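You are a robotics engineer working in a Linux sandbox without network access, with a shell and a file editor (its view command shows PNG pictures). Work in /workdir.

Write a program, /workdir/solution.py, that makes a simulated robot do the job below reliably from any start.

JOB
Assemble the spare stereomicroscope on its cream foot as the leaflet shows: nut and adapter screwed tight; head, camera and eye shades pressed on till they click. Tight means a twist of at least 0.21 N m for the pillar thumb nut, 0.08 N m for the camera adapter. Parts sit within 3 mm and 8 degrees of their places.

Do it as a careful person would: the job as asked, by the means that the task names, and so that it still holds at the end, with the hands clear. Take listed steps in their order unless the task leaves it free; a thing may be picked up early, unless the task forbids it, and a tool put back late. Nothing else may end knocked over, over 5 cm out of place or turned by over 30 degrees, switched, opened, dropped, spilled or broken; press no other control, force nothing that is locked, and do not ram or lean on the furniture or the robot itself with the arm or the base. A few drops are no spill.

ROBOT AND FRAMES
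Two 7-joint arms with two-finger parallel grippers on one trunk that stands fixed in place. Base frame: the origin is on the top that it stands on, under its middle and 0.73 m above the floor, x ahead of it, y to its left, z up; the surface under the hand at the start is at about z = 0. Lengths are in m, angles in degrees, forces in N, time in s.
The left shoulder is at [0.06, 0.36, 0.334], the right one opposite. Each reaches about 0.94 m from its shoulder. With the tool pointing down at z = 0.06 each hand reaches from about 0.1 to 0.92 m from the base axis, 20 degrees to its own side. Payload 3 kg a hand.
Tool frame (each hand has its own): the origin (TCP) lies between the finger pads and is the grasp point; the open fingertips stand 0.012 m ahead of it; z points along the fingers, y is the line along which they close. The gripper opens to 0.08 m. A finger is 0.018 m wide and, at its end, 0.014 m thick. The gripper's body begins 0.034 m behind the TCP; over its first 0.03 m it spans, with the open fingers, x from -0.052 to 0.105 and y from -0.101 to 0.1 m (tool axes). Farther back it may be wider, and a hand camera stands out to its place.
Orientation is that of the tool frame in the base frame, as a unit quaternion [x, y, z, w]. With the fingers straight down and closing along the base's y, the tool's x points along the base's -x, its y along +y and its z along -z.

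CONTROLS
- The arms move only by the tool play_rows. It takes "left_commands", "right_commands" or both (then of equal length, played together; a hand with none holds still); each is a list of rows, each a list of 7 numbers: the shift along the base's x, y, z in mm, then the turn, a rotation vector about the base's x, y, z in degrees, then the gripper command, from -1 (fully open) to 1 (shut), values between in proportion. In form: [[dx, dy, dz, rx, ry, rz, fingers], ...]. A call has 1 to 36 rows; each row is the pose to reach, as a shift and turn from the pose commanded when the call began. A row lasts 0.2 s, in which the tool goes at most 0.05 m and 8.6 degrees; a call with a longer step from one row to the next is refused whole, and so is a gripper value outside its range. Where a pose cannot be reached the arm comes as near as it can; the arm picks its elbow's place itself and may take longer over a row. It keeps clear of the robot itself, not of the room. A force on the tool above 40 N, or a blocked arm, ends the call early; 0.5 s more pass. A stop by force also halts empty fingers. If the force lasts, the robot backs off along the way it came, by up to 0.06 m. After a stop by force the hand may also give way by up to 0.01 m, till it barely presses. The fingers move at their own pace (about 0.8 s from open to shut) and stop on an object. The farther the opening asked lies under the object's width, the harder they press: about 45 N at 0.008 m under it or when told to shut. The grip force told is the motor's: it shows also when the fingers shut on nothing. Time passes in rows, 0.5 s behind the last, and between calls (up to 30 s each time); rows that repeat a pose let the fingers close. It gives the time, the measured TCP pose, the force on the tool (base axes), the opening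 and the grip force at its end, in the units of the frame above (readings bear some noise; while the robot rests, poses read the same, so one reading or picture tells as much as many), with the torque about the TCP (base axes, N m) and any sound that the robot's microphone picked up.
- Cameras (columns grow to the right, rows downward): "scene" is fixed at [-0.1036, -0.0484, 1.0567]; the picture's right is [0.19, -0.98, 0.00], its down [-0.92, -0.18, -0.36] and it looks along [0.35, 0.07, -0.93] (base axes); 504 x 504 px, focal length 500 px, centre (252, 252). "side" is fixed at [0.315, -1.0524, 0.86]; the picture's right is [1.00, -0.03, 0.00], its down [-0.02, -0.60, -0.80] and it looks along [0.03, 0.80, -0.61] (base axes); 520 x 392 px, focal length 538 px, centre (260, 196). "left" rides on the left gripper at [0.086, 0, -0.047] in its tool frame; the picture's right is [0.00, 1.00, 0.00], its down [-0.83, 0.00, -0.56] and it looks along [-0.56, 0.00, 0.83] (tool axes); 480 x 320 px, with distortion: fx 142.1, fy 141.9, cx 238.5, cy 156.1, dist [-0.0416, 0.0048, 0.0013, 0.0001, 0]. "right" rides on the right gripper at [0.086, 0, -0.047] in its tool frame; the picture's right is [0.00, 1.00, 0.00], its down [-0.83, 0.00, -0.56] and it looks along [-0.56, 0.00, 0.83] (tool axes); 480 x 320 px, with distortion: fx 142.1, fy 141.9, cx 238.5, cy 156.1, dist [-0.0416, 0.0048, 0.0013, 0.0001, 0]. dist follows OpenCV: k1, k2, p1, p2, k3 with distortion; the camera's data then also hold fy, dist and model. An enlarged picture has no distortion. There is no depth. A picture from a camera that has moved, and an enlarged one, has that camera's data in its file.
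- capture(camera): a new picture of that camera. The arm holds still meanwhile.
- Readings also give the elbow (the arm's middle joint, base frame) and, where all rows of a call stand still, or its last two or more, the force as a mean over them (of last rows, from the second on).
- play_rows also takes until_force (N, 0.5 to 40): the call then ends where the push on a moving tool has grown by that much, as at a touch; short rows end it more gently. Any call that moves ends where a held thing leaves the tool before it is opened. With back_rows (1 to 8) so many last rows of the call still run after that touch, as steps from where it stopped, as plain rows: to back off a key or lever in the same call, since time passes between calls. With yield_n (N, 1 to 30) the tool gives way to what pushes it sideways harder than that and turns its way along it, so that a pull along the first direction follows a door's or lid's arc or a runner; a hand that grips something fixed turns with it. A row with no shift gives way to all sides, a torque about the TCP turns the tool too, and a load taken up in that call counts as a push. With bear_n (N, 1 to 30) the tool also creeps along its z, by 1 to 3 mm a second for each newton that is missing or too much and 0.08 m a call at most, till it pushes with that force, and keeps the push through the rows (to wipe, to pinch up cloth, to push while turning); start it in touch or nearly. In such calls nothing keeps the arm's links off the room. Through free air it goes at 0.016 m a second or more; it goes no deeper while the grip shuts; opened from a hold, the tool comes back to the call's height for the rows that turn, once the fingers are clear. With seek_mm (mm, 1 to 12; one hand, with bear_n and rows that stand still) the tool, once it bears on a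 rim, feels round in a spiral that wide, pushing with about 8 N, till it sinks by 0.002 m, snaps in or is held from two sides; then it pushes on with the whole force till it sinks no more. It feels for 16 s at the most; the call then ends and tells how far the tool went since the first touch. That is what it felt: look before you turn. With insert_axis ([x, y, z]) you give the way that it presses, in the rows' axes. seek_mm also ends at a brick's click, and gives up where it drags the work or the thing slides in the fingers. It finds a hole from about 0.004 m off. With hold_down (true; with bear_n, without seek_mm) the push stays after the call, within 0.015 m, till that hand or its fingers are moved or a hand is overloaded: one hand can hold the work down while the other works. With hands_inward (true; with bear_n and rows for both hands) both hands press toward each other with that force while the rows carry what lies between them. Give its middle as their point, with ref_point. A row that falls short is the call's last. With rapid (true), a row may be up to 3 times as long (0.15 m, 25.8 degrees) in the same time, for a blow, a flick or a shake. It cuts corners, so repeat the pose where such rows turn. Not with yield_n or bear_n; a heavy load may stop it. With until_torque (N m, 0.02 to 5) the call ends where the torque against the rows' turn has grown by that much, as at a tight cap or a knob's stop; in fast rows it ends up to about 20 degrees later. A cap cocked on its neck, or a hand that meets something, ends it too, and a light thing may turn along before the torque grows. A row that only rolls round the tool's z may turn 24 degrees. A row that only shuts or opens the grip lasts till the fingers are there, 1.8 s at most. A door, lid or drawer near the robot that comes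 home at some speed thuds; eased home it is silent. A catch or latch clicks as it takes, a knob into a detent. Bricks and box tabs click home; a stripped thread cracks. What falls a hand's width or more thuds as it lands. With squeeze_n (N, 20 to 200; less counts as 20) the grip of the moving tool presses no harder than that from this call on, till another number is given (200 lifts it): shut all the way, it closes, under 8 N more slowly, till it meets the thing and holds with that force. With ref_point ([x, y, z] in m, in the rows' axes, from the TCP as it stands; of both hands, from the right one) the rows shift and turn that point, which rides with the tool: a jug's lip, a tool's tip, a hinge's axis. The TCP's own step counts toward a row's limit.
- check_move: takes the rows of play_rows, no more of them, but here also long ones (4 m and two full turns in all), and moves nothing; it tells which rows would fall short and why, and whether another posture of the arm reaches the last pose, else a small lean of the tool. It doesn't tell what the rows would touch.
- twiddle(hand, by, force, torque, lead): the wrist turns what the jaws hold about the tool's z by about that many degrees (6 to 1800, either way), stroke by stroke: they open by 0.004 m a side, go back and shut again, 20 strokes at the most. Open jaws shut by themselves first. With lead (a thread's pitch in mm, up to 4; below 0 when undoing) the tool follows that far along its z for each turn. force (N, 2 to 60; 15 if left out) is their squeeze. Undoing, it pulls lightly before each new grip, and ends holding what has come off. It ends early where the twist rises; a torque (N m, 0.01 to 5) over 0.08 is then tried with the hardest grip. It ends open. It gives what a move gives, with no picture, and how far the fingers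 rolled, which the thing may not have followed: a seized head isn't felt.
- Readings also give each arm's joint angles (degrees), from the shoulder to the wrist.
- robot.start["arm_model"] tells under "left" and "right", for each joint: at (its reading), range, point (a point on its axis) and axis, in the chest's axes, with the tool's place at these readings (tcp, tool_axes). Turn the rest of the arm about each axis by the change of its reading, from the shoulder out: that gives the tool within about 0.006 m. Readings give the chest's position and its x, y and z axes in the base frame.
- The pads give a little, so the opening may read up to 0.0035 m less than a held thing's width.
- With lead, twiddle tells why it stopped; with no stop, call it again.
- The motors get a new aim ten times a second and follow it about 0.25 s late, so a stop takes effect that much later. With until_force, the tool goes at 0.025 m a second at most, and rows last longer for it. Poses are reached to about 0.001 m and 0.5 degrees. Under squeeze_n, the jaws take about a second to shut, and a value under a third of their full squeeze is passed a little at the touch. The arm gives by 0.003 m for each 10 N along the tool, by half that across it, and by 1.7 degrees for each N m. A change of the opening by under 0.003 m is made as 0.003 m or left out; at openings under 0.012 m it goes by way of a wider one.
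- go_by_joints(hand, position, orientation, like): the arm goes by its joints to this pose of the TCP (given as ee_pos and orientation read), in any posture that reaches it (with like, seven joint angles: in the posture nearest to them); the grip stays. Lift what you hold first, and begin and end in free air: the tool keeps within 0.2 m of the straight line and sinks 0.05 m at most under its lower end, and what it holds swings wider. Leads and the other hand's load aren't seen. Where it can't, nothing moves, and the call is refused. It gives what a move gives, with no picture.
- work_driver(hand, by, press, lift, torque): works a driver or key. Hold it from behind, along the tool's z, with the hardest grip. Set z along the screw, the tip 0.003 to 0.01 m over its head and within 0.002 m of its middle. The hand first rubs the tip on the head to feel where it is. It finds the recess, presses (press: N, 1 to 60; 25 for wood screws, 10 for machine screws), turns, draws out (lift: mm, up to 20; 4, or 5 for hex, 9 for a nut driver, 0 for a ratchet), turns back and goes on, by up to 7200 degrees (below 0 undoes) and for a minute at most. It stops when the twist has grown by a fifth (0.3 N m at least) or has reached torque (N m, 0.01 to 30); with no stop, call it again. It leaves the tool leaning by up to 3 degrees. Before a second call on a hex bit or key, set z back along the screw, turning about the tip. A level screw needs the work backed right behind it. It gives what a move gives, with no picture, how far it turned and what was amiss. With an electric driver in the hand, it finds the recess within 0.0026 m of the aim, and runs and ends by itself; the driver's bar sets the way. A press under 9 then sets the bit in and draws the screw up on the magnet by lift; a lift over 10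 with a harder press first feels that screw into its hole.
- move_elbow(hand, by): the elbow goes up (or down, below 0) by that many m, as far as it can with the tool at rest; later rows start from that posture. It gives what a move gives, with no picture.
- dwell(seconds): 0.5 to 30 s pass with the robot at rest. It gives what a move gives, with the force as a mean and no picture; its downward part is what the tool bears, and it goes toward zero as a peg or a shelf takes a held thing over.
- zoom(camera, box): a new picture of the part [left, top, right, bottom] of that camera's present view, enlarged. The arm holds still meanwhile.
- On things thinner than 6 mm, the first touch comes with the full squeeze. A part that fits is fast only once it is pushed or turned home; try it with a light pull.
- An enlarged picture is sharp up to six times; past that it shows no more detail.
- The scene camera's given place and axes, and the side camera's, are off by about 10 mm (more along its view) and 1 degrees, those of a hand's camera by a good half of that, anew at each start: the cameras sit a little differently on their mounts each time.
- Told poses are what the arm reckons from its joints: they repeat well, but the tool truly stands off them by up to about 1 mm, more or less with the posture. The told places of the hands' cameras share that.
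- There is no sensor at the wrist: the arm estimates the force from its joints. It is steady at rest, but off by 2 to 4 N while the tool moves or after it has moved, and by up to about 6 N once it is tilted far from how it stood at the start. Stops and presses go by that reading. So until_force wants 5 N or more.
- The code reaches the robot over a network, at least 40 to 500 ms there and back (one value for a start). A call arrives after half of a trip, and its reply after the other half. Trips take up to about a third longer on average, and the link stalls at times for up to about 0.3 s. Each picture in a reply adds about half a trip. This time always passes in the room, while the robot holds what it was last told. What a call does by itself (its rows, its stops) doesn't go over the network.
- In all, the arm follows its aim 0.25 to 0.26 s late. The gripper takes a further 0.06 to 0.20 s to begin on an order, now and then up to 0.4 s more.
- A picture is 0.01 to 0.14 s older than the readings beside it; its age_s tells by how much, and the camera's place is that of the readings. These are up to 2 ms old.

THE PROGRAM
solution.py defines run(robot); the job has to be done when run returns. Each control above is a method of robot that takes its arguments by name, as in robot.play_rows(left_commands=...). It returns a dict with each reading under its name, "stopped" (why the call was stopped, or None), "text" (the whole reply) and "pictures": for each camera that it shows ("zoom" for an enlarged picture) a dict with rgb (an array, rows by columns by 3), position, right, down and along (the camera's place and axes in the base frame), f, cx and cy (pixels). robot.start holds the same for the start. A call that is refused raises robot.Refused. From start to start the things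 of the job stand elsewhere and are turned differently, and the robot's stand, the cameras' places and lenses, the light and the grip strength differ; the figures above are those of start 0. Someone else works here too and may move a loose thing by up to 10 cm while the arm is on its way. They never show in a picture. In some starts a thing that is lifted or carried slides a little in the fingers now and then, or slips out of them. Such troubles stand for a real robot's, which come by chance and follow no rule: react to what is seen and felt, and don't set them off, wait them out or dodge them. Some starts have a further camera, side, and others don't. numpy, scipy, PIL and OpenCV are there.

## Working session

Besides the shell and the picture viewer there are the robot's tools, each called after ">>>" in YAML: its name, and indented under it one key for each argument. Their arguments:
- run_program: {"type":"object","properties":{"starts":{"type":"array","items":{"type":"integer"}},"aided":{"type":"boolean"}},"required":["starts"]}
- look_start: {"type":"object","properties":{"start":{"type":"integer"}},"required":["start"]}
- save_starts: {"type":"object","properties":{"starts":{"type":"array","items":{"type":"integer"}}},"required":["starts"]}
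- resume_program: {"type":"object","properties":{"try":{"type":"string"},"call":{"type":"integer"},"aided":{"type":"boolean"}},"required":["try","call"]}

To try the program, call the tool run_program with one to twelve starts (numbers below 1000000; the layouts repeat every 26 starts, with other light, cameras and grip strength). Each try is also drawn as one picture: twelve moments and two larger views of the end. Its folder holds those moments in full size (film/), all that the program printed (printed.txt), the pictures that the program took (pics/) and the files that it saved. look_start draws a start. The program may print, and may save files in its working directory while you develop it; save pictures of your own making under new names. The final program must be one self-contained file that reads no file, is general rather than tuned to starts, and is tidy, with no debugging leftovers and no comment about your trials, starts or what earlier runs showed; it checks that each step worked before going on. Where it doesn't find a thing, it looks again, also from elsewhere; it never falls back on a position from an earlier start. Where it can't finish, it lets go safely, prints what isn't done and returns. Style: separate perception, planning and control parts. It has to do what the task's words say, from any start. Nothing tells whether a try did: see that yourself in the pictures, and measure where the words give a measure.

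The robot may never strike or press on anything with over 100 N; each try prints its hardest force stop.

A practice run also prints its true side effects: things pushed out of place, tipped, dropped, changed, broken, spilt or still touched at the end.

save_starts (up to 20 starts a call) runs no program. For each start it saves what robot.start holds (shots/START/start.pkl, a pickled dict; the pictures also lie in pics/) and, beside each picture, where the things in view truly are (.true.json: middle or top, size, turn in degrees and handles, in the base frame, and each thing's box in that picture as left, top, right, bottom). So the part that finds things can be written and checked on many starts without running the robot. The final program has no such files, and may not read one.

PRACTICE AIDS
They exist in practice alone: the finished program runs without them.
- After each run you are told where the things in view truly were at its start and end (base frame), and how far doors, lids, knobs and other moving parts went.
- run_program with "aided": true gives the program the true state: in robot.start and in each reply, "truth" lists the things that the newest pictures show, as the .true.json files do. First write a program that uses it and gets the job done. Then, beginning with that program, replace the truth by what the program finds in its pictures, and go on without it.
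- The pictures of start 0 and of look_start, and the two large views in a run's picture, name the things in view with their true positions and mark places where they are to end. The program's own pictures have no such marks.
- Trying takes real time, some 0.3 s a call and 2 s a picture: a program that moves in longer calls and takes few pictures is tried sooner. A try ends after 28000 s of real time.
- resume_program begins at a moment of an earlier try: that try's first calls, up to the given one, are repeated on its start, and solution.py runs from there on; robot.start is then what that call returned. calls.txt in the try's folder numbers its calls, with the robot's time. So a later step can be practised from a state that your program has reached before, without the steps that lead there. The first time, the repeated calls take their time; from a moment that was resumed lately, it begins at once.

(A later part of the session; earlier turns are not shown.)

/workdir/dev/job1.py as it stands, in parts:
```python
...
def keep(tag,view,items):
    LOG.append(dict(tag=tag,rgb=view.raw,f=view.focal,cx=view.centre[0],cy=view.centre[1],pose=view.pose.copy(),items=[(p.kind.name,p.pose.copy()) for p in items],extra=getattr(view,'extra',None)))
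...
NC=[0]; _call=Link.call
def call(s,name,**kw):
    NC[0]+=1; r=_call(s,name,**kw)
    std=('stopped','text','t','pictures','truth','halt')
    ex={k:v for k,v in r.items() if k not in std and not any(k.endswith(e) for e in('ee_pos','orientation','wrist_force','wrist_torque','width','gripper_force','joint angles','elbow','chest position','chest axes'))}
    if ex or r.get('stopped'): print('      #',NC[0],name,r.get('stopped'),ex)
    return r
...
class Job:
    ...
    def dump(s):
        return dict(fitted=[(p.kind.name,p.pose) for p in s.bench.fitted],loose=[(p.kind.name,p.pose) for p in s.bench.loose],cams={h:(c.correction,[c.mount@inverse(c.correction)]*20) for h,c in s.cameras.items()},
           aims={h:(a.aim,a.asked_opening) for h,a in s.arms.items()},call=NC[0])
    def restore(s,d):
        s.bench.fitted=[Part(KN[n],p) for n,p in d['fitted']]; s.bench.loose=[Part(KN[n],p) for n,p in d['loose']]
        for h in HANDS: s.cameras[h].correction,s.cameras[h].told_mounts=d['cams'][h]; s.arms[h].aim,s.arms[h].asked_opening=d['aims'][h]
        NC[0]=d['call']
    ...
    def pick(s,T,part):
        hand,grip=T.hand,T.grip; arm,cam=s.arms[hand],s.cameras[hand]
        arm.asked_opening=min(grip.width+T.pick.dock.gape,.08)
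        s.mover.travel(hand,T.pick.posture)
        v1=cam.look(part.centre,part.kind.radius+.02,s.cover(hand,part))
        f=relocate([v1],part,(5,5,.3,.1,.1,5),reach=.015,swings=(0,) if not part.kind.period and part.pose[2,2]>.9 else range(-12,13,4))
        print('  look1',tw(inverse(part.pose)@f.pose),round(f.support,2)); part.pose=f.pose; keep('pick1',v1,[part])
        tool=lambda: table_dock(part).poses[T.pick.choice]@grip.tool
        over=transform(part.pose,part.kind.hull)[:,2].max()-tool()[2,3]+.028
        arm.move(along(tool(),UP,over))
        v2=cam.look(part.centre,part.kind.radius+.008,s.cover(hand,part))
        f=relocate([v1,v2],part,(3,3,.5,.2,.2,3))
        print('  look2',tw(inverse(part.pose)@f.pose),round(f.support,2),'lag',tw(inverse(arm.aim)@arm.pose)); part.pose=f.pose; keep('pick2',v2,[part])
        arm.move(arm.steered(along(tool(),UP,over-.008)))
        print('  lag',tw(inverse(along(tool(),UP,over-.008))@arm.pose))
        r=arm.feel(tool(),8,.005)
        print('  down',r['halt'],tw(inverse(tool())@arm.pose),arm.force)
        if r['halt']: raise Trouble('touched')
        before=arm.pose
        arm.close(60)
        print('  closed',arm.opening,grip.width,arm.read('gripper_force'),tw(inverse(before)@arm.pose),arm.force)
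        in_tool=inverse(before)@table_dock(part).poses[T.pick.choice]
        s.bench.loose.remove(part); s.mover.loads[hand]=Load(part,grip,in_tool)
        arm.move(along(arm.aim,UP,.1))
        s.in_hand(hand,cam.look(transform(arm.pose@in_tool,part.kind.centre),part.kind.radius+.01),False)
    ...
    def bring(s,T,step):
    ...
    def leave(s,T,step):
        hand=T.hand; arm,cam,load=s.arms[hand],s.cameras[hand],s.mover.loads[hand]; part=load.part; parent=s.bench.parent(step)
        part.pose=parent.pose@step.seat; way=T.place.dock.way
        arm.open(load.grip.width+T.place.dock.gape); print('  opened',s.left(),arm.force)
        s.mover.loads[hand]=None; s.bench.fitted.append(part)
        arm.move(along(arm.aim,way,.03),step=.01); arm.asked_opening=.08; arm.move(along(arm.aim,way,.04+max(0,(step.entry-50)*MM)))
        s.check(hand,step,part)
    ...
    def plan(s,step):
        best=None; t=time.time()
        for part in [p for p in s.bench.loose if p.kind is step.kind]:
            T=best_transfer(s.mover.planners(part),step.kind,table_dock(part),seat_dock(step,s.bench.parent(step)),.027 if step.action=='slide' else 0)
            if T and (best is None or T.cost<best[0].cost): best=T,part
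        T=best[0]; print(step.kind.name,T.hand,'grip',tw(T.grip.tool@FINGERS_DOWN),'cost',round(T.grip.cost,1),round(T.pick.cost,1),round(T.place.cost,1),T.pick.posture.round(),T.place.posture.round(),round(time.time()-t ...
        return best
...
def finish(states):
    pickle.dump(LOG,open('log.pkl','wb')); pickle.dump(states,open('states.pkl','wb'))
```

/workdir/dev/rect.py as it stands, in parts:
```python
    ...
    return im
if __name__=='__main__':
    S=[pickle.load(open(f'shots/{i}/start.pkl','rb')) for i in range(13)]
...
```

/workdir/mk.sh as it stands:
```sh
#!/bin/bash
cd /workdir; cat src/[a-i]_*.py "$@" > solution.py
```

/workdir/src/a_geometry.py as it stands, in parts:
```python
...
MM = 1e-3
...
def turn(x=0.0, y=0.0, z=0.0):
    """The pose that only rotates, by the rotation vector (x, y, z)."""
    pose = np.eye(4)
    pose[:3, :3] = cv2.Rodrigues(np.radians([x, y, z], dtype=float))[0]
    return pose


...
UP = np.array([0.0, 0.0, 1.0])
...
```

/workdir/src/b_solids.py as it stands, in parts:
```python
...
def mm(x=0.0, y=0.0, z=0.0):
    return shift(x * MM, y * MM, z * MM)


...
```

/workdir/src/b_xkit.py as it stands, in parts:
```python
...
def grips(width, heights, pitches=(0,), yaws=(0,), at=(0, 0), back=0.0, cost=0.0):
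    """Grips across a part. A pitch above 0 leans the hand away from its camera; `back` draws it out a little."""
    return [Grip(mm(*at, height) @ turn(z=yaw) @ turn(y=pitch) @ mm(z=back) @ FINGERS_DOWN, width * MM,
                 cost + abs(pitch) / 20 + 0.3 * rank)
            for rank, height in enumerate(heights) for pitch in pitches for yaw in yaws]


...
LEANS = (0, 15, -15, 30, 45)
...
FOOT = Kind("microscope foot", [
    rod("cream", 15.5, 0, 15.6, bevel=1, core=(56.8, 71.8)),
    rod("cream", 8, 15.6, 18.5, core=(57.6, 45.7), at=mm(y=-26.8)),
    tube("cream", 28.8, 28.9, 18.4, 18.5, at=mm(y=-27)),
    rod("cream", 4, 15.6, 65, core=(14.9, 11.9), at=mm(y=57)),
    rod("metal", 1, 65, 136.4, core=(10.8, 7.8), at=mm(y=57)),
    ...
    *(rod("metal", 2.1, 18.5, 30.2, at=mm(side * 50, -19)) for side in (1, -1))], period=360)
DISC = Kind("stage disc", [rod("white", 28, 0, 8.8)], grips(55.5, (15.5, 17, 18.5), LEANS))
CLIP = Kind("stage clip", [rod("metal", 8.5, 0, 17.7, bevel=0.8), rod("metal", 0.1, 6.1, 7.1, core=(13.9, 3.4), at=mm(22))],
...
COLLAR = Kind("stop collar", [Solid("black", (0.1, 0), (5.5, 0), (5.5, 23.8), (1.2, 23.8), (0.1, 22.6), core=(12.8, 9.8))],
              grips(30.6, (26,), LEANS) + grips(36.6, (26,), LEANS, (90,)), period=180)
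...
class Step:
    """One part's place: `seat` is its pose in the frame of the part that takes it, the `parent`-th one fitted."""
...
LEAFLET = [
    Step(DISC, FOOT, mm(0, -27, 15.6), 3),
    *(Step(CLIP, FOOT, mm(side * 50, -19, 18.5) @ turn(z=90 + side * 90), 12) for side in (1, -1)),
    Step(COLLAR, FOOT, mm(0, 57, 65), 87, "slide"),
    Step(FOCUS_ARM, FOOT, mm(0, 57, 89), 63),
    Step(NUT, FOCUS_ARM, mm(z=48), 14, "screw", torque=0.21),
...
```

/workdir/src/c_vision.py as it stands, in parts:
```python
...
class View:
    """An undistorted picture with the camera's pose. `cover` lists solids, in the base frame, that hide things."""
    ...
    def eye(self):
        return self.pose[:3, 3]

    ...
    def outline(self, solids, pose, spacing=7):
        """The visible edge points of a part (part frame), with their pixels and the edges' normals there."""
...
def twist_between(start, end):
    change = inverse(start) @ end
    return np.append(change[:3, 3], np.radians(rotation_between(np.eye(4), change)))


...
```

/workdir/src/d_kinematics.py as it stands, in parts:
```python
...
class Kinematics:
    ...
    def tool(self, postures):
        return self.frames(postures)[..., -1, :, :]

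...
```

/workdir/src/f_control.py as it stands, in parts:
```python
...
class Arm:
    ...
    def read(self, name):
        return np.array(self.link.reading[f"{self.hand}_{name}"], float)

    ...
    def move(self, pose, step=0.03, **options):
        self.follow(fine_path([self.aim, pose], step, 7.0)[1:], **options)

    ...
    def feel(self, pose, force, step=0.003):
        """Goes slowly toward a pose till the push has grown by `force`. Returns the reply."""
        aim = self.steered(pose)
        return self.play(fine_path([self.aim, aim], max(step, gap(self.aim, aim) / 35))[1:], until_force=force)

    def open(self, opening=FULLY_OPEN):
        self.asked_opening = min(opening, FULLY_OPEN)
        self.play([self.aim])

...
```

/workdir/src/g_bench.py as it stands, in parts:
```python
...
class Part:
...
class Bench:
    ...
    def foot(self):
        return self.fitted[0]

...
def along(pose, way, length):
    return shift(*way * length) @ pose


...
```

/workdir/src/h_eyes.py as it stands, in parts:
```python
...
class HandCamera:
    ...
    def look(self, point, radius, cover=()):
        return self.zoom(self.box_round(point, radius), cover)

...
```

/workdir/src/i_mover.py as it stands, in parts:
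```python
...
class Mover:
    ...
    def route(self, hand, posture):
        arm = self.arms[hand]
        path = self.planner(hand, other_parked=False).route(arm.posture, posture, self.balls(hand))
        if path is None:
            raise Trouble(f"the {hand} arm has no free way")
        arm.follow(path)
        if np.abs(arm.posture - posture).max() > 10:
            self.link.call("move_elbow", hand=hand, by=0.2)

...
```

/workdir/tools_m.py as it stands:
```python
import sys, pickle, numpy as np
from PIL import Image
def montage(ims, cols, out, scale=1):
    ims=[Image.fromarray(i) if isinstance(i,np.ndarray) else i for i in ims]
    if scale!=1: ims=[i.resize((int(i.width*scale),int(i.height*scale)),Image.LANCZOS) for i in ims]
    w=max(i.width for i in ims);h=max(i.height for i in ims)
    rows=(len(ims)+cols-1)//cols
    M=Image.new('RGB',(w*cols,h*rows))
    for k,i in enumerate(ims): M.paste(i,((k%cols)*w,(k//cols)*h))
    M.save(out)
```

```bash
cd /workdir && grep -v -e "joints allow" -e "has an f" runs/011_start0/printed.txt | cut -c1-220 | head -90
cat > dev/show.py <<'E'
import sys,os,pickle,glob; sys.path.insert(0,'/workdir'); os.chdir('/workdir')
from tools_m import montage, Image
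for f in sorted(glob.glob('src/[a-i]_*.py')): exec(open(f).read())
np.set_printoptions(suppress=True,linewidth=220,precision=2)
KN={k.name:k for k in list(globals().values()) if isinstance(k,Kind)}
def tw(T): t=twist_between(np.eye(4),T); return np.append(t[:3]/MM,np.degrees(t[3:])).round(1)
def overlay(e,scale=1,gain=1.3,label=True):
    v=View(e,e['pose']); im=cv2.resize(np.clip(255*(e['rgb']/255*gain)**.75,0,255).astype('u1'),None,fx=scale,fy=scale,interpolation=cv2.INTER_CUBIC)
    parts=[Part(KN[n],p) for n,p in e['items']]
    for p in parts:
        v.cover=[s for o in parts if o is not p for s in o.solids]
        for u,w in (v.outline(p.kind.solids,p.pose,9)[1]*scale).astype(int): im[w:w+2,u:u+2]=(255,0,0)
    if label: cv2.putText(im,e['tag'],(4,14),0,.5,(255,255,0),1)
    return im
def load(run): return pickle.load(open(glob.glob(f'runs/{int(run):03d}_*')[0]+'/log.pkl','rb'))
if __name__=='__main__' and len(sys.argv)>2:
    L=load(sys.argv[1]); tags=sys.argv[2].split(',')
    sel=[dict(e,tag=f"{i} {e['tag']}") for i,e in enumerate(L) if e['tag'] in tags or tags==['all'] or str(i) in tags]
    sel=eval('sel['+(sys.argv[3] if len(sys.argv)>3 else ':')+']'); cols=int(sys.argv[4]) if len(sys.argv)>4 else 4; sc=float(sys.argv[5]) if len(sys.argv)>5 else 1
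    print(len(L),len(sel)); montage([overlay(e,sc) for e in sel[:24]],cols,'m.png')
E
python dev/show.py 11 pick2,par1,par2,hand,check : 5 .8
```

```text
      # 4 move_elbow None {'left hand out of reach, approached as far as the arm can': 'row 1'}
      # 7 move_elbow None {'left hand out of reach, approached as far as the arm can': 'row 1'}
      # 10 move_elbow None {'left hand out of reach, approached as far as the arm can': 'row 1'}
      # 13 move_elbow None {'left hand out of reach, approached as far as the arm can': 'row 1'}
      # 16 move_elbow None {'left hand out of reach, approached as far as the arm can': 'row 1'}
      # 20 move_elbow None {'left hand out of reach, approached as far as the arm can': 'row 1'}
left [  1.    2.7 -12.7   0.2   0.2   0. ] [370.04  78.15] -73.60556193727086 [0.74 0.67 0.66 0.75 0.71 0.67] [0.8  0.9  0.78 1.26 1.9  1.67]
      # 23 move_elbow None {'left hand out of reach, approached as far as the arm can': 'row 1'}
      # 25 move_elbow None {'right hand out of reach, approached as far as the arm can': 'row 1'}
no view -70
      # 28 move_elbow None {'right hand out of reach, approached as far as the arm can': 'row 1'}
      # 31 move_elbow None {'right hand out of reach, approached as far as the arm can': 'row 1'}
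      # 34 move_elbow None {'right hand out of reach, approached as far as the arm can': 'row 1'}
      # 37 move_elbow None {'right hand out of reach, approached as far as the arm can': 'row 1'}
right [ 2.7  6.4 -2.4  0.6 -0.3 -0.2] [370.65  78.34] -73.488959780309 [0.78 0.7  0.68 0.71 0.72] [2.   2.76 1.46 0.53 2.4 ]
      # 40 move_elbow None {'right hand out of reach, approached as far as the arm can': 'row 1'}
== step 0 call 48
stage disc right grip [ 0.   0.  15.5  0.   0.   0. ] cost 0.0 0.1 2.0 [67. 39.  1. 94. -1. 47. 53.] [ 54.  19.   2. 134.  -1.  27.  11.] 0.6 s
      # 50 move_elbow None {'right hand out of reach, approached as far as the arm can': 'row 1'}
  look1 [-0.1 -0.1 -0.2 -0.   0.  -0. ] 0.97
  look2 [ 0.2 -0.  -0.4 -0.   0.1 -0. ] 0.97 lag [-0.5  0.4  0.2 -0.3  0.2  0.1]
  lag [ 0.1 -1.3 -0.4  0.3 -0.3  0.1]
  down None [ 0.6  0.5 -0.   0.2 -0.2  0.1] [-0.9 -1.8  1.7]
  closed 0.0545 0.0555 45.3 [ 0.2  0.1 -0.2 -0.3  0.4 -0. ] [-1.  -0.9  0.1]
  in hand loose [ 0.2  0.5 -0.4 -0.1 -0.3 -0. ] 0.77 tight [ 0.1  0.5 -0.3 -0.  -0.4 -0. ] 0.77
      # 60 move_elbow None {'right hand out of reach, approached as far as the arm can': 'row 1'}
  parent1 [-0.3  0.7 -0.2 -0.   0.  -0. ] 0.75
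  in hand loose [ 0.1  0.5 -0.2 -0.1 -0.6 -0. ] 0.87 tight [ 0.1  0.5 -0.2 -0.  -0.6 -0. ] 0.87
  parent2 [-0.   0.3 -0.5 -0.1  0.  -0. ] 0.65
  at 9 [-0.1  0.1 12.9  0.1 -0.1  0. ] [-1.2 -1.1  0.3]
  at 4 [ 0.3  0.6  6.8  0.1 -0.1  0. ] [-1.1 -1.2  0.9]
  felt stopped in row 5 (right hand): the force on the tool changed by as much as was asked; the commanded pose now lies on the row's line, as far along as the tool got [ 0.5  0.4  2.2  0.1 -0.1  0. ] [-0.8 -1.1  2.1]
  opened [-0.2 -0.3  2.3 -0.   0.1  0. ] [-1.3 -1.5  1.7]
  CHECK [ 0.3 -0.2  0.1  0.  -0.1 -0. ] 0.96
== step 1 call 70
stage clip left grip [   0.     0.    16.5   23.5   -0.  -178.5] cost 0.8 0.1 0.0 [ -8.  -3.   4. 159.  23.  34.  37.] [ 47.  14.   2. 136. -10.  44. -17.] 0.2 s
      # 72 move_elbow None {'right hand out of reach, approached as far as the arm can': 'row 1'}
      # 74 move_elbow None {'left hand out of reach, approached as far as the arm can': 'row 1'}
  look1 [-0.2 -1.4  0.  -0.   0.  -0.3] 0.78
  look2 [ 0.3  0.  -0.1  0.  -0.  -0.1] 0.63 lag [-0.2  0.4 -0.  -0.1 -0.1 -0.1]
  lag [ 0.6 -0.6  0.1 -0.1 -0.1 -0.2]
  down None [-0.5  0.5  0.6  0.   0.3  0.4] [-0.5  0.2  0.6]
  closed 0.0157 0.017 45.6 [ 0.1 -0.  -0.2  0.   0.   0. ] [-0.6  0.2  0.7]
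  in hand loose [-1.3  0.5  0.8 -0.3  0.3  0.2] 0.69 tight [-0.2  0.6  0.1 -0.1  0.2  0.1] 0.72
      # 84 move_elbow None {'left hand out of reach, approached as far as the arm can': 'row 1'}
  parent1 [ 0.6 -1.2  0.5  0.  -0.   0.1] 0.72
  in hand loose [-1.2  0.4  0.8 -0.2 -0.1  0.2] 0.75 tight [-0.1  0.5  0.1 -0.   0.1  0. ] 0.72
  parent2 [-0.3  0.1  0.  -0.1  0.1 -0. ] 0.57
  at 9 [-0.   0.1 21.5  0.3 -0.1 -0.1] [-0.8  1.3  0.6]
  at 4 [ 0.2  0.1 16.1  0.3 -0.1 -0.1] [0.8 0.9 0. ]
  felt stopped in row 10 (left hand): the force on the tool changed by as much as was asked; the commanded pose now lies on the row's line, as far along as the tool got [ 0.4 -0.5  1.4 -0.2  0.  -0.1] [0.4 0.8 0.2]
  opened [-0.6 -0.5  1.4 -0.2  0.  -0.1] [ 0.5  0.4 -0.3]
  CHECK [-0.7  0.1  0.5 -0.3  0.1 -0.4] 0.69
== step 2 call 94
stage clip right grip [   0.     0.    21.    21.6    2.8 -163.7] cost 1.8 2.2 0.1 [50. 45.  3. 81. 12. 62. 51.] [ 62.  24.   1. 119. -18.  46. -45.] 0.1 s
      # 98 move_elbow None {'right hand out of reach, approached as far as the arm can': 'row 1'}
  look1 [ 0.1 -0.2 -0.  -0.  -0.  -1.1] 0.82
  look2 [ 0.2  0.3 -0.5 -0.  -0.   0. ] 0.64 lag [-0.3 -0.2 -0.2  0.1  0.1 -0.1]
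  lag [-0.  -0.2 -0.4  0.1  0.1 -0.1]
  down None [-0.4 -0.8  0.7  0.1  0.1 -0.1] [ 0.  -0.8  0. ]
  closed 0.0159 0.017 44.9 [ 0.  -0.  -0.1  0.   0.   0. ] [ 0.1 -0.7  0.1]
  in hand loose [-1.1 -0.8  0.5  0.   0.1  0. ] 0.62 tight [-0.3 -0.6 -0.  -0.   0.1  0. ] 0.6
      # 108 move_elbow None {'right hand out of reach, approached as far as the arm can': 'row 1'}
  parent1 [ 0.4 -0.2 -0.1  0.1 -0.1  0.1] 0.72
  in hand loose [-1.7 -0.8  1.   0.3 -0.1  0.1] 0.67 tight [-0.3 -0.7 -0.   0.   0.2  0. ] 0.58
  parent2 [-0.1  0.1  0.1  0.  -0.  -0.2] 0.68
  at 9 [ 0.2  0.5 21.2  0.2 -0.2  0.2] [ 0.  -1.5  0.4]
  at 4 [ 0.2 -1.1 15.8  0.1  0.2 -0.3] [0.4 0.2 1.2]
  felt stopped in row 10 (right hand): the force on the tool changed by as much as was asked; the commanded pose now lies on the row's line, as far along as the tool got [-0.1  0.2  1.1 -0.2 -0.   0.2] [-0.8 -0.4  2.1]
  opened [ 0.1  0.2  1.1 -0.2 -0.   0.2] [-0.4 -0.4  1.7]
  CHECK [-1.  -0.2 -0.8 -0.3 -0.   0.1] 0.63
== step 3 call 118
stop collar right grip [ 0.  0. 26.  0. 45.  0.] cost 2.2 0.1 1.4 [ 69.  40.  -3.  98. -68.  40. -65.] [ 61.  31.   1.  90. -30.  94. -37.] 0.2 s
      # 120 move_elbow None {'right hand out of reach, approached as far as the arm can': 'row 1'}
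  look1 [-0.2  0.2 -0.   0.   0.   0.5] 0.59
  look2 [ 0.  0. -0.  0.  0. -0.] 0.26 lag [ 0.6 -0.3  0.  -0.3  0.4  0.2]
  lag [-0.4  0.5 -0.3  0.1 -0.3 -0.3]
  down stopped in row 4 (right hand): the force on the tool changed by as much as was asked; the commanded pose now lies on the row's line, as far along as the tool got [ 1.5 -1.  -1.7  0.1 -0.5 -0.2] [-2.5 -2.1  3. ]
Traceback (most recent call last):
  File "solution.py", line 1338, in run
    T,part=j.plan(step); j.pick(T,part); j.bring(T,step); arm=j.arms[T.hand]
                         ~~~~~~^^^^^^^^
  File "solution.py", line 1271, in pick
    if r['halt']: raise Trouble('touched')
                  ^^^^^^^^^^^^^^^^^^^^^^^^
<run_path>.Trouble: touched
42 19
```

View /workdir/m.png

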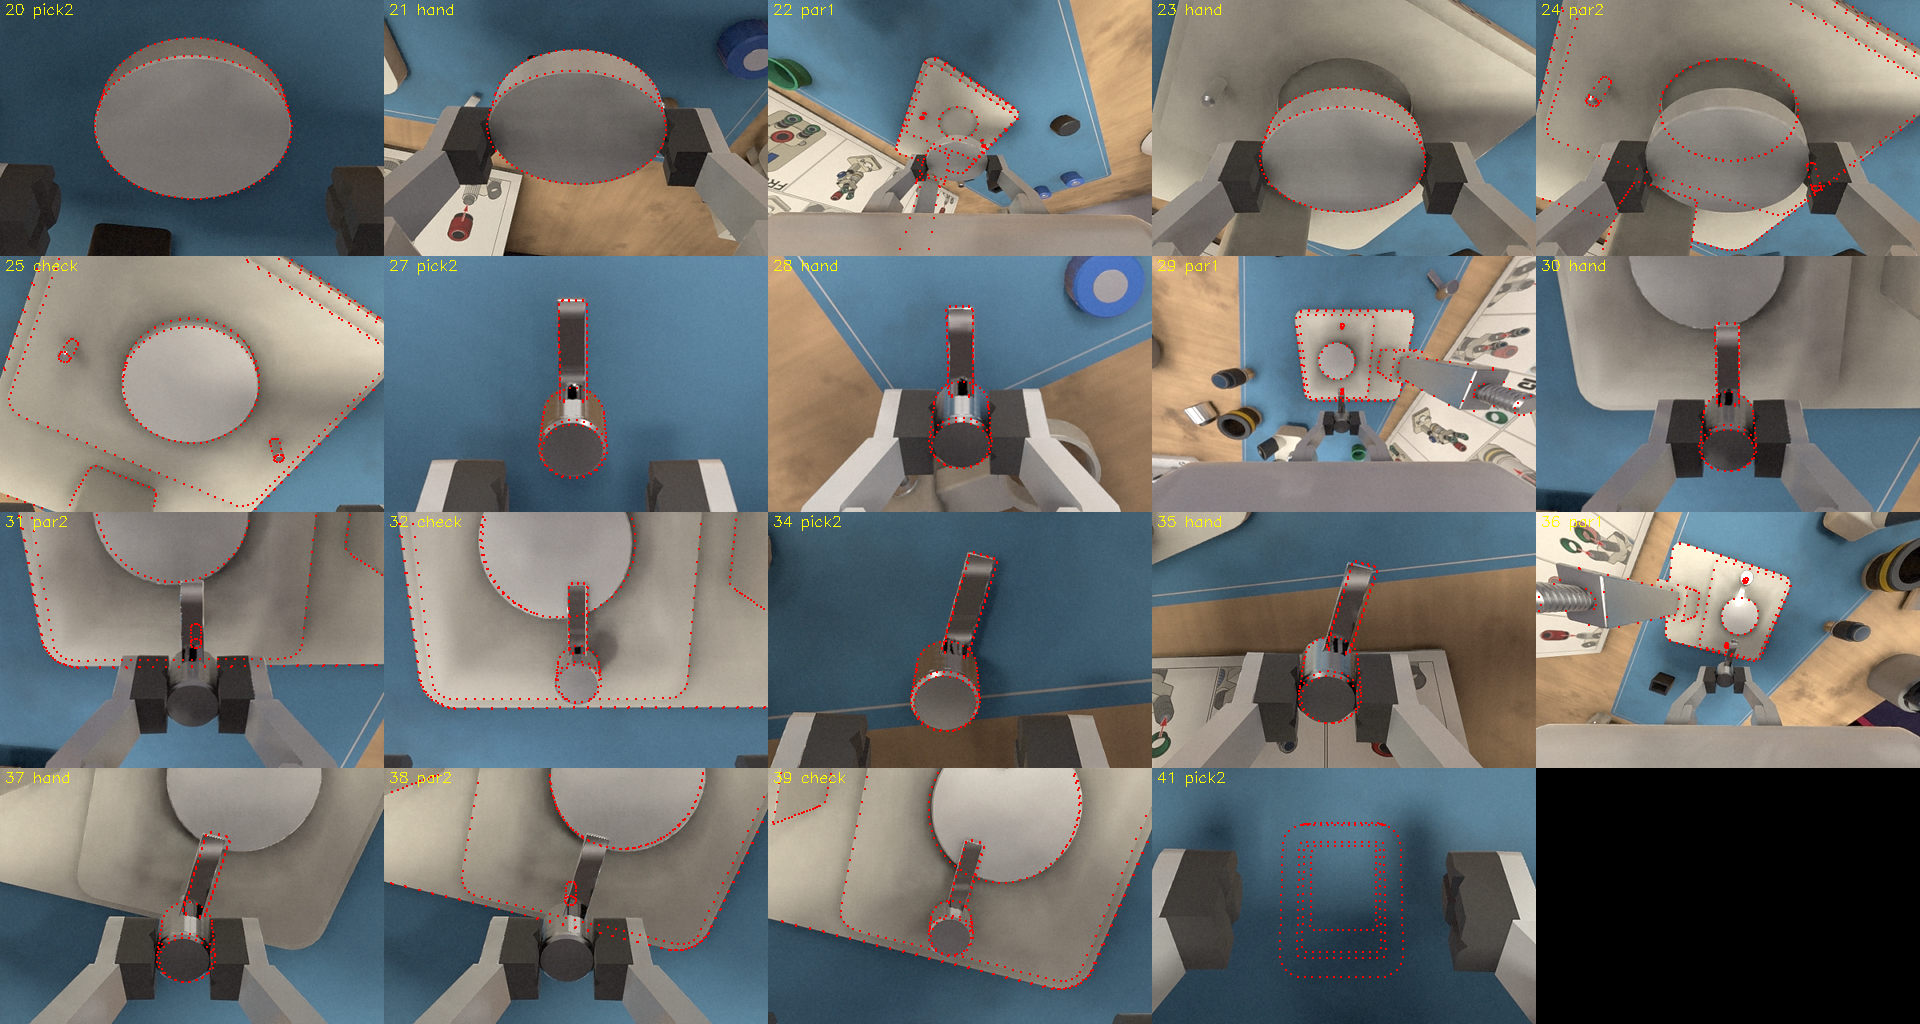

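```bash
cd /workdir && python dev/show.py 11 leaf : 4 1
```

```text
42 8
```

View /workdir/m.png

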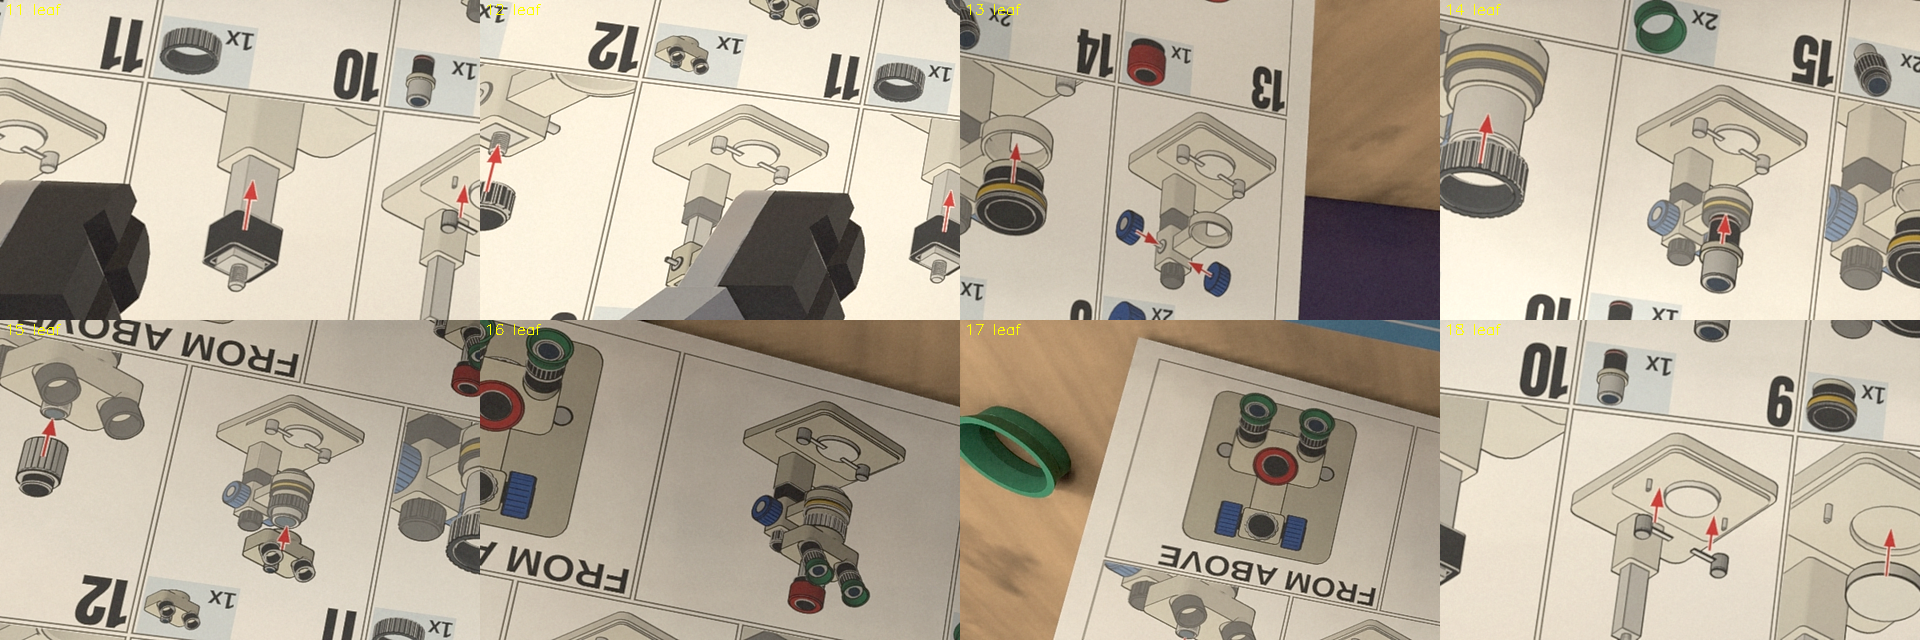

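```bash
cd /workdir && cat > dev/t.py <<'E'
exec(open('/workdir/dev/show.py').read().split("if __name__")[0])
L=load(11)
ims=[cv2.resize(L[18]['rgb'][80:290,110:350][::-1,::-1],None,fx=4,fy=4,interpolation=cv2.INTER_CUBIC),cv2.resize(L[14]['rgb'][60:220,170:380][::-1,::-1],None,fx=4.5,fy=4.5,interpolation=cv2.INTER_CUBIC)]
montage(ims,2,'m.png')
E
python dev/t.py
```

```text
(no output)
```

View /workdir/m.png

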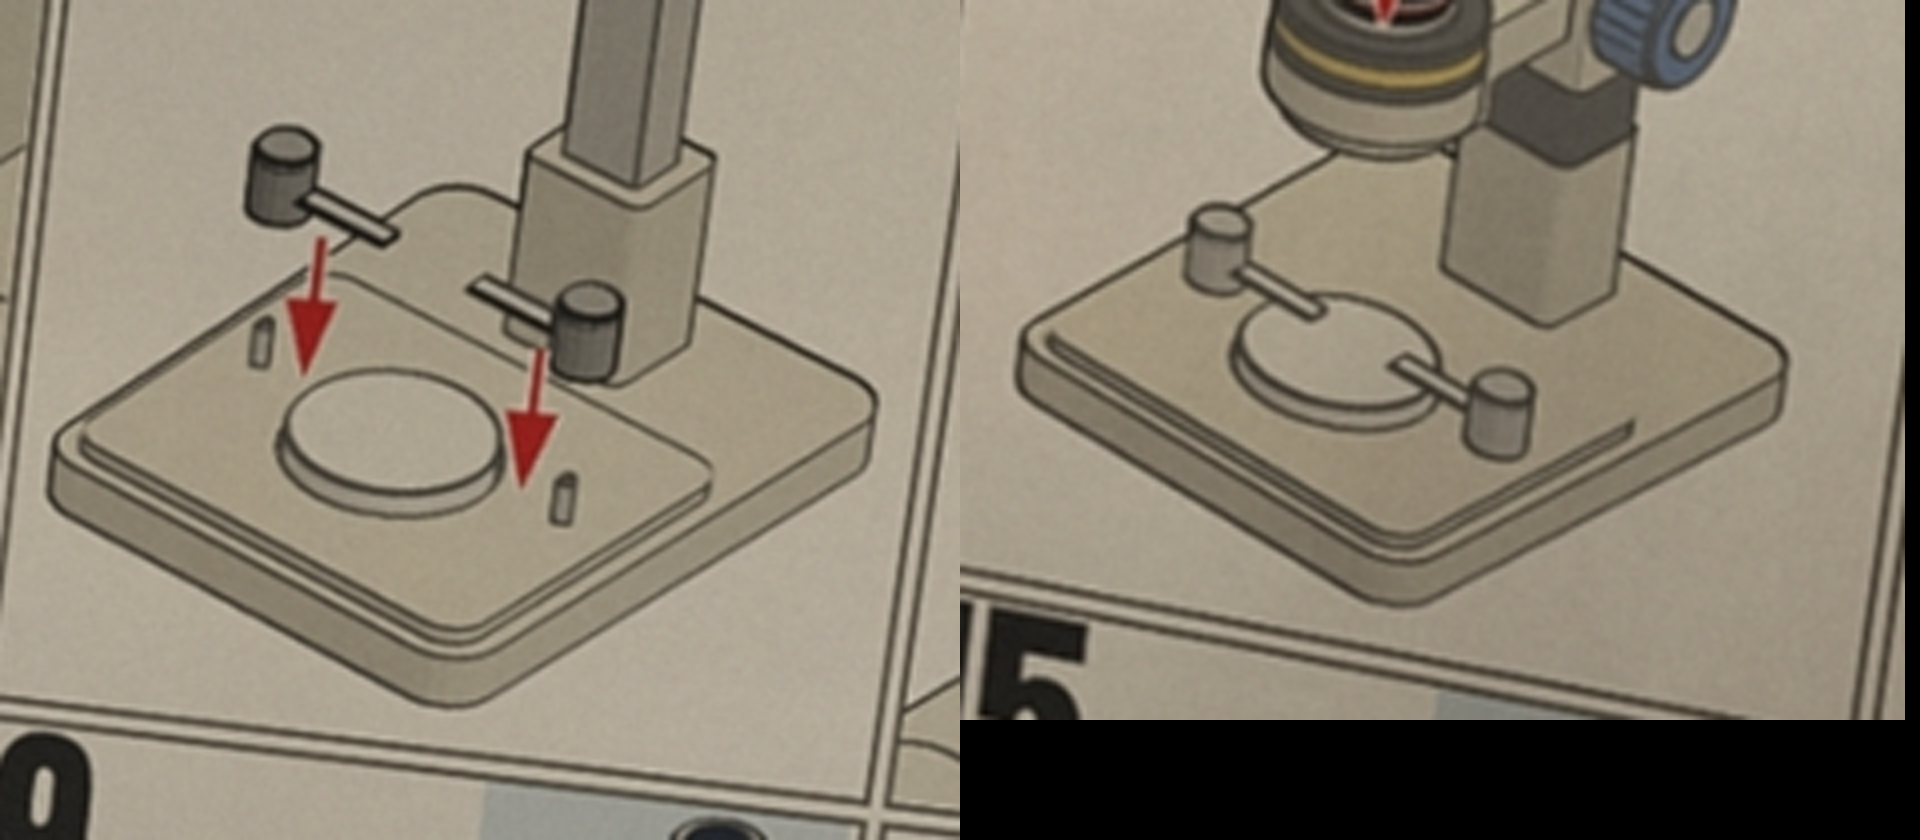

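```bash
cd /workdir && cat > dev/emb.py <<'E'
import sys,pickle,base64,zlib,glob,numpy as np
d=glob.glob(f'/workdir/runs/{int(sys.argv[1]):03d}_*')[0]; st=pickle.load(open(d+'/states.pkl','rb')); key=int(sys.argv[2]); n=int(d.split('start')[-1])
s=pickle.load(open(f'/workdir/shots/{n%26 if n%26<13 else 0}/start.pkl','rb'))
for p in s['pictures'].values(): p['rgb']=np.zeros_like(p['rgb'])
open('/workdir/dev/emb_out.py','w').write(f"STATE,START=pickle.loads(zlib.decompress(base64.b64decode({base64.b64encode(zlib.compress(pickle.dumps((st[key],s))))!r})))\n"+'''
def resumed(robot,cls):
    now=robot.start; robot.start=START; j=cls(robot); j.link.reading=now; j.restore(STATE); return j
''')
print(d,'call',st[key]['call'])
E
python dev/emb.py 11 3
python - <<'E'
s=open('/workdir/src/b_xkit.py').read()
s=s.replace("Step(DISC, FOOT, mm(0, -27, 15.6), 3)","Step(DISC, FOOT, mm(0, -27, 16), 4)").replace("mm(side * 50, -19, 18.5) @","mm(side * 50, -19, 19.5) @").replace("mm(0, 57, 65), 87","mm(0, 57, 66), 86").replace("mm(0, 57, 89), 63","mm(0, 57, 90), 62")
s=s.replace("grips(55.5, (15.5, 17, 18.5), LEANS)","grips(55.5, (16.5, 18), LEANS)")
open('/workdir/src/b_xkit.py','w').write(s)
s=open('/workdir/dev/job1.py').read()
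s=s.replace("""'chest position','chest axes'))}""","""'chest position','chest axes',"tool's z of",'of its own'))}""").replace("if ex or r.get('stopped'): print('      #',NC[0],name,r.get('stopped'),ex)","ex={k:v for k,v in ex.items() if not k.startswith('stopped in')}\n    if (ex or r.get('stopped')) and name!='move_elbow': print('      #',NC[0],name,(r.get('stopped') or '')[:90],ex)").replace("r['halt'],","bool(r['halt']),")
open('/workdir/dev/job1.py','w').write(s)
s=open('/workdir/src/i_mover.py').read()
s=s.replace('''            self.link.call("move_elbow", hand=hand, by=0.2)''','''            q0 = arm.posture
            self.link.call("move_elbow", hand=hand, by=0.2)
            print("     elbow", (q0 - posture).round(), (arm.posture - posture).round())''')
open('/workdir/src/i_mover.py','w').write(s)
E
cat > dev/exp1.py <<'E'
def run(robot):
    j=resumed(robot,Job); states={}; NC[0]=123
    A=j.arms['right']; A.aim=A.pose; A.move(along(A.aim,UP,.12))
    [p for p in j.bench.loose if p.kind is COLLAR][0].pose=mm(323,242)@turn(z=-146)
    try:
        for i,step in list(enumerate(LEAFLET))[3:6]:
            states[i]=j.dump(); print('== step',i,'call',NC[0])
            T,part=j.plan(step); j.pick(T,part); j.bring(T,step); arm=j.arms[T.hand]
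            r=arm.feel(j.tool(27 if step.action=='slide' else -3),6,.002); print('  felt',bool(r['halt']),j.left(),arm.force)
            if step.action=='screw':
                for k in range(4):
                    r=j.link.call('twiddle',hand=T.hand,by=720,force=20,torque=.26,lead=1.5); print(r['text'][:0],j.left(),arm.opening,arm.posture,arm.force,arm.read('wrist_torque'))
                    keep('tw',j.cameras[T.hand].look(j.bench.foot.centre,.2),j.bench.fitted)
                arm.aim=arm.pose
            j.leave(T,step)
        states[6]=j.dump()
    finally: finish(states)
E
./mk.sh dev/job1.py dev/emb_out.py dev/exp1.py
```

```text
/workdir/runs/011_start0 call 118
```

>>> resume_program:
  try: "011_start0"
  call: 123
  aided: true

```text
start 0: the program ran to its end; ended at 485 s after 80 calls; force stops 0; side effects: none; picture: runs/012_start0/film.png
truly, at the start (base frame, m): microscope foot middle [0.371, 0.078, 0.076], turned -73.0 degrees; stage disc middle [0.323, 0.276, 0.005], turned 160.0 degrees; stage clip middle [0.454, 0.213, 0.009], turned 159.0 degrees; stage clip middle [0.402, 0.358, 0.009], turned -118.0 degrees; stop collar middle [0.403, 0.27, 0.012], turned -174.0 degrees; focus arm middle [0.448, 0.479, 0.024], turned -96.0 degrees; blue focus wheel middle [0.335, 0.396, 0.01], turned 88.0 degrees; blue focus wheel middle [0.258, 0.377, 0.01], turned 79.0 degrees; yellow-banded light ring middle [0.198, -0.097, 0.018], turned 168.0 degrees; zoom objective middle [0.211, -0.288, 0.044], turned 174.0 degrees; ribbed zoom ring middle [0.323, -0.235, 0.01], turned -22.0 degrees; eyepiece middle [0.196, 0.0, 0.025], turned 167.0 degrees; eyepiece middle [0.431, -0.185, 0.025], turned -43.0 degrees; pillar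 thumb nut middle [0.227, 0.194, 0.01], turned 163.0 degrees; binocular head middle [0.295, -0.129, 0.035], turned -80.0 degrees; camera adapter middle [0.12, -0.105, 0.015], turned 119.0 degrees
truly, at the end (base frame, m): microscope foot middle [0.371, 0.078, 0.076], turned -73.0 degrees; stage disc middle [0.345, 0.07, 0.021], turned -168.0 degrees; stage clip middle [0.343, 0.108, 0.029], turned -73.0 degrees; stage clip middle [0.363, 0.038, 0.029], turned 107.0 degrees; stop collar middle [0.425, 0.094, 0.078], turned -73.0 degrees; focus arm middle [0.38, 0.08, 0.114], turned -73.0 degrees; blue focus wheel middle [0.335, 0.396, 0.01], turned 88.0 degrees; blue focus wheel middle [0.258, 0.377, 0.01], turned 79.0 degrees; yellow-banded light ring middle [0.198, -0.097, 0.018], turned 168.0 degrees; zoom objective middle [0.211, -0.288, 0.044], turned 174.0 degrees; ribbed zoom ring middle [0.323, -0.235, 0.01], turned -22.0 degrees; eyepiece middle [0.196, 0.0, 0.025], turned 167.0 degrees; eyepiece middle [0.431, -0.185, 0.025], turned -43.0 degrees; pillar thumb nut middle [0.426, 0.094, 0.147], turned 84.0 degrees; binocular head middle [0.295, -0.129, 0.035], turned -80.0 degrees; camera adapter middle [0.12, -0.105, 0.015], turned 119.0 degrees
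0. -5. -0. -4.  0.  6.]
     elbow [-20.   2.  20.  -1. -15.   2.  10.] [-20.   2.  20.  -1. -15.   2.  10.]
  look1 [ 0.5  0.8 -0.   0.   0.   0. ] 0.47
  look2 [ 0.6  0.  -1.5 -0.   0.2  0. ] 0.64 lag [ 0.5  1.  -0.2  0.8 -0.  -0.5]
  lag [-0.5 -0.3  0.4 -0.2 -0.5 -0.1]
  down False [-0.3  0.6 -0.4 -0.2  0.1  0.1] [-0.1 -0.6  1.9]
      # 181 play_rows  {'left_mean force': [0.2, 0.06, -0.19], 'right_mean force': [-0.02, -0.61, 1.85]}
  closed 0.0304 0.031 45.0 [ 0.1 -0.2  0.2  0.   0.   0. ] [ 0.  -0.6  1.8]
  in hand loose [ 0.6  0.7 -0.5 -0.1  0.6  0. ] 0.6 tight [ 0.3  0.6 -0.3 -0.   0.4  0. ] 0.57
     elbow [-20.   1.  21.  -1.  -6.   1.   4.] [-20.   1.  21.  -1.  -7.   1.   4.]
  parent1 [ 0.1  1.9 -0.7  0.1  0.   0.2] 0.46
  in hand loose [ 0.4  0.7 -0.4 -0.2  0.6  0. ] 0.55 tight [ 0.2  0.7 -0.2 -0.   0.   0. ] 0.52
  parent2 [ 0.1 -0.  -0.1  0.1 -0.  -0.1] 0.43
  at 9 [-0.3  0.1 23.7  0.   0.1  0.3] [-0.8 -0.7  0.5]
  at 4 [-0.4 -0.2 17.9 -0.1 -0.  -0.2] [-0.3 -0.5  1.8]
      # 191 play_rows stopped in row 7 (right hand): the force on the tool changed by as much as was asked; the  {}
  felt True [ 0.6 -0.2  7.8 -0.1 -0.  -0.2] [ 0.  -1.3  0.9]
      # 192 twiddle  {'left_mean force': [0.39, 0.19, -0.11], 'right_mean force': [-0.36, -1.81, 1.29], 'fingers rolled': 720.0, 'strokes': 5}
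 [-0.9 -0.1  4.2 -0.2 -1.  -0.4] 0.0476 [ 38.5  19.8  13.  120.5  -8.   39.8  55.9] [-0.3 -2.   1.7] [ 0.38 -0.19 -0.02]
      # 194 twiddle  {'left_mean force': [0.43, 0.27, -0.22], 'right_mean force': [-0.58, -0.65, 1.14], 'fingers rolled': 720.0, 'strokes': 5}
 [-0.3 -0.3 -0.1 -0.1 -0.9 -1.3] 0.0476 [ 39.1  20.2  12.3 120.5  -7.6  39.2  56.3] [-0.7 -0.8  1.2] [ 0.14 -0.08  0.02]
      # 196 twiddle  {'left_mean force': [0.53, 0.33, -0.15], 'right_mean force': [0.42, -0.26, 0.65], 'fingers rolled': 720.0, 'strokes': 5}
 [-0.6 -0.4 -3.7 -0.4 -1.2 -1.7] 0.0476 [ 39.9  20.5  11.6 120.6  -8.2  38.8  57.3] [ 0.4 -0.4  0.7] [ 0.18 -0.09  0.04]
      # 198 twiddle the twist at the wrist rose to the torque asked for {'left_mean force': [0.23, -0.03, 0.0], 'right_mean force': [-0.14, -1.03, 0.37], 'fingers rolled': 54.0, 'strokes': 3}
 [ -0.2  -0.8  -4.   -0.6   0.1 112.6] 0.0476 [ 21.6  23.6  30.3 119.5 -18.8  41.5 -50.1] [-0.3 -0.9  0.3] [ 0.21 -0.11  0.07]
      # 200 play_rows  {'left_mean force': [0.25, -0.01, -0.02], 'right_mean force': [-0.2, -0.91, 0.32]}
  opened [ -0.2  -0.8  -4.1  -0.6   0.1 112.6] [-0.2 -0.9  0.3]
  CHECK [-0.8 -0.6 -1.8  0.1 -0.3 -0. ] 0.63
```

```bash
cd /workdir && grep -v -e "mean force" runs/012_start0/printed.txt | cut -c1-200 | head -48; tail -14 runs/012_start0/calls.txt; python dev/show.py 12 pick2,par1,par2,hand,check,tw : 5 .8
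```

```text
== step 3 call 124
stop collar left grip [ 0.  0. 26.  0. 45.  0.] cost 2.2 0.0 1.4 [ 46.   2. -38. 154.  33.  65.  17.] [ 57. -15. -22. 155.  85.  22.  63.] 0.2 s
     elbow [ 20.  -1. -10.   0.  -8.   1.  11.] [ 20.  -1. -10.  -0.  -8.   1.  11.]
     elbow [-33.  -0.  33.   0.  -1.  -1.   1.] [-33.  -0.  33.   0.  -1.  -0.   1.]
  look1 [ 1.3 -0.4  0.   0.  -0.  -0.4] 0.63
  look2 [ 0.2  0.  -0.3  0.1 -0.  -0.1] 0.54 lag [ 0.7 -0.2  0.2  0.1  0.2 -0.4]
  lag [-0.1 -0.1 -0.1 -0.2  0.1 -0.2]
  down False [-0.3 -0.3  0.2  0.1 -0.1  0.4] [ 0.1 -1.8  2.4]
  closed 0.0299 0.030600000000000002 44.9 [-0.  -0.3 -0.  -0.1 -0.1 -0. ] [ 0.8 -1.9  2.2]
  in hand loose [-0.3 -0.4 -0.3 -0.4 -0.  -0.8] 0.53 tight [-0.3 -0.4 -0.3  0.1 -0.  -0.1] 0.44
     elbow [-32.   1.  31.  -0.   3.   7.   0.] [-32.   1.  31.  -0.   3.   7.   0.]
  parent1 [-0.9 -1.1  0.2  0.1 -0.   0.1] 0.69
  in hand loose [-0.5 -0.4 -0.3 -0.9  0.1 -1.3] 0.55 tight [-0.4 -0.3 -0.3  0.   0.  -0.1] 0.49
  parent2 [ 0.5  0.   0.3  0.1 -0.1 -0. ] 0.64
  at 9 [ 0.3  0.  95.4  0.3 -0.1  0.2] [-1.1 -0.7  0.6]
  at 4 [ 0.2  0.3 89.6 -0.1  0.1 -0.1] [ 0.3  0.3 -0.7]
      # 145 play_rows stopped in row 15 (left hand): the force on the tool changed by as much as was asked; the  {}
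  felt True [-0.3 -1.5 67.  -0.3  0.  -0.2] [ 1.7 -1.   0.1]
  opened [-0.3 -0.2 66.8 -0.3  0.  -0.2] [-0.4 -1.  -0.3]
  CHECK [-0.1  0.9 -0.8 -0.2  0.4  0.1] 0.78
== step 4 call 149
focus arm left grip [  0. -36.  33.   0.  -0.  90.] cost 0.0 0.0 1.3 [ 11.   1. -28. 153.   1.  26. -23.] [ 42. -13.  -2. 147.  -1.  46.  57.] 0.0 s
     elbow [-15.  -0.  15.   0.  -1.  -0.   1.] [-15.  -0.  15.   0.  -1.  -0.   1.]
  look1 [ 0.3 -0.9 -0.1 -0.  -0.  -0.1] 0.59
  look2 [ 0.2 -0.2 -0.3 -0.1 -0.   0.1] 0.6 lag [ 1.8  0.1  0.2 -0.1 -0.  -0.4]
  lag [ 0.4 -0.2  0.2 -0.1 -0.1  0.1]
  down False [-0.2 -0.1  0.2 -0.1 -0.1  0.1] [-0.3 -0.1  0. ]
  closed 0.0299 0.0296 45.1 [ 0.   0.1 -0.2  0.5 -0.1 -0. ] [ 0.9 -0.1  0.8]
  in hand loose [-0.5 -0.2  0.1 -0.3 -0.2  0. ] 0.59 tight [-0.4 -0.1  0.1 -0.  -0.1  0. ] 0.57
     elbow [-22.  -1.  23.   0.   8.   0.  -5.] [-23.  -1.  23.   0.   8.   0.  -5.]
  parent1 [-0.3  0.4  0.4 -0.   0.1 -0.2] 0.71
  in hand loose [-0.4 -0.   0.4 -0.1  0.1 -0. ] 0.58 tight [-0.3 -0.   0.2 -0.  -0.1 -0. ] 0.57
  parent2 [-0.1 -0.1  0.  -0.1  0.1  0.1] 0.74
  at 9 [-0.5  0.2 71.6  0.2  0.3  0.1] [-0.9  0.  -2.3]
  at 4 [-0.3 -0.4 65.3 -0.5 -0.1  0.1] [-1.3  0.2 -1.9]
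      # 167 play_rows stopped in row 20 (left hand): the force on the tool changed by as much as was asked; the  {}
  felt True [ 0.5  1.2 29.4  0.  -0.3 -0.2] [ 0.8 -0.1 -1.7]
  opened [ 0.5  0.  30.7  0.  -0.3 -0.2] [-0.1  0.3  0.9]
  CHECK [ 0.8  0.2 -1.2  0.3 -0.3 -0.1] 0.56
== step 5 call 171
pillar thumb nut right grip [ 0.   0.  16.5  0.   0.   0. ] cost 0.0 0.1 0.1 [ 72.  24.   2. 121.  -1.  35.  59.] [ 56.  13.  -5. 118.   1.  49.  49.] 0.1 s
     elbow [11. -1. -5. -0. -4.  0.  6.] [11. -0. -5. -0. -4.  0.  6.]
     elbow [-20.   2.  20.  -1. -15.   2.  10.] [-20.   2.  20.  -1. -15.   2.  10.]
  look1 [ 0.5  0.8 -0.   0.   0.   0. ] 0.47
  look2 [ 0.6  0.  -1.5 -0.   0.2  0. ] 0.64 lag [ 0.5  1.  -0.2  0.8 -0.  -0.5]
  lag [-0.5 -0.3  0.4 -0.2 -0.5 -0.1]
  down False [-0.3  0.6 -0.4 -0.2  0.1  0.1] [-0.1 -0.6  1.9]
  closed 0.0304 0.031 45.0 [ 0.1 -0.2  0.2  0.   0.   0. ] [ 0.  -0.6  1.8]
190 294.5 s play_rows
191 296.5 s play_rows
192 348.4 s twiddle
193 348.6 s zoom
194 402.6 s twiddle
195 402.8 s zoom
196 456.7 s twiddle
197 456.8 s zoom
198 481.1 s twiddle
199 481.2 s zoom
200 482.3 s play_rows
201 483.5 s play_rows
202 485.1 s play_rows
203 485.2 s zoom
25 22
```

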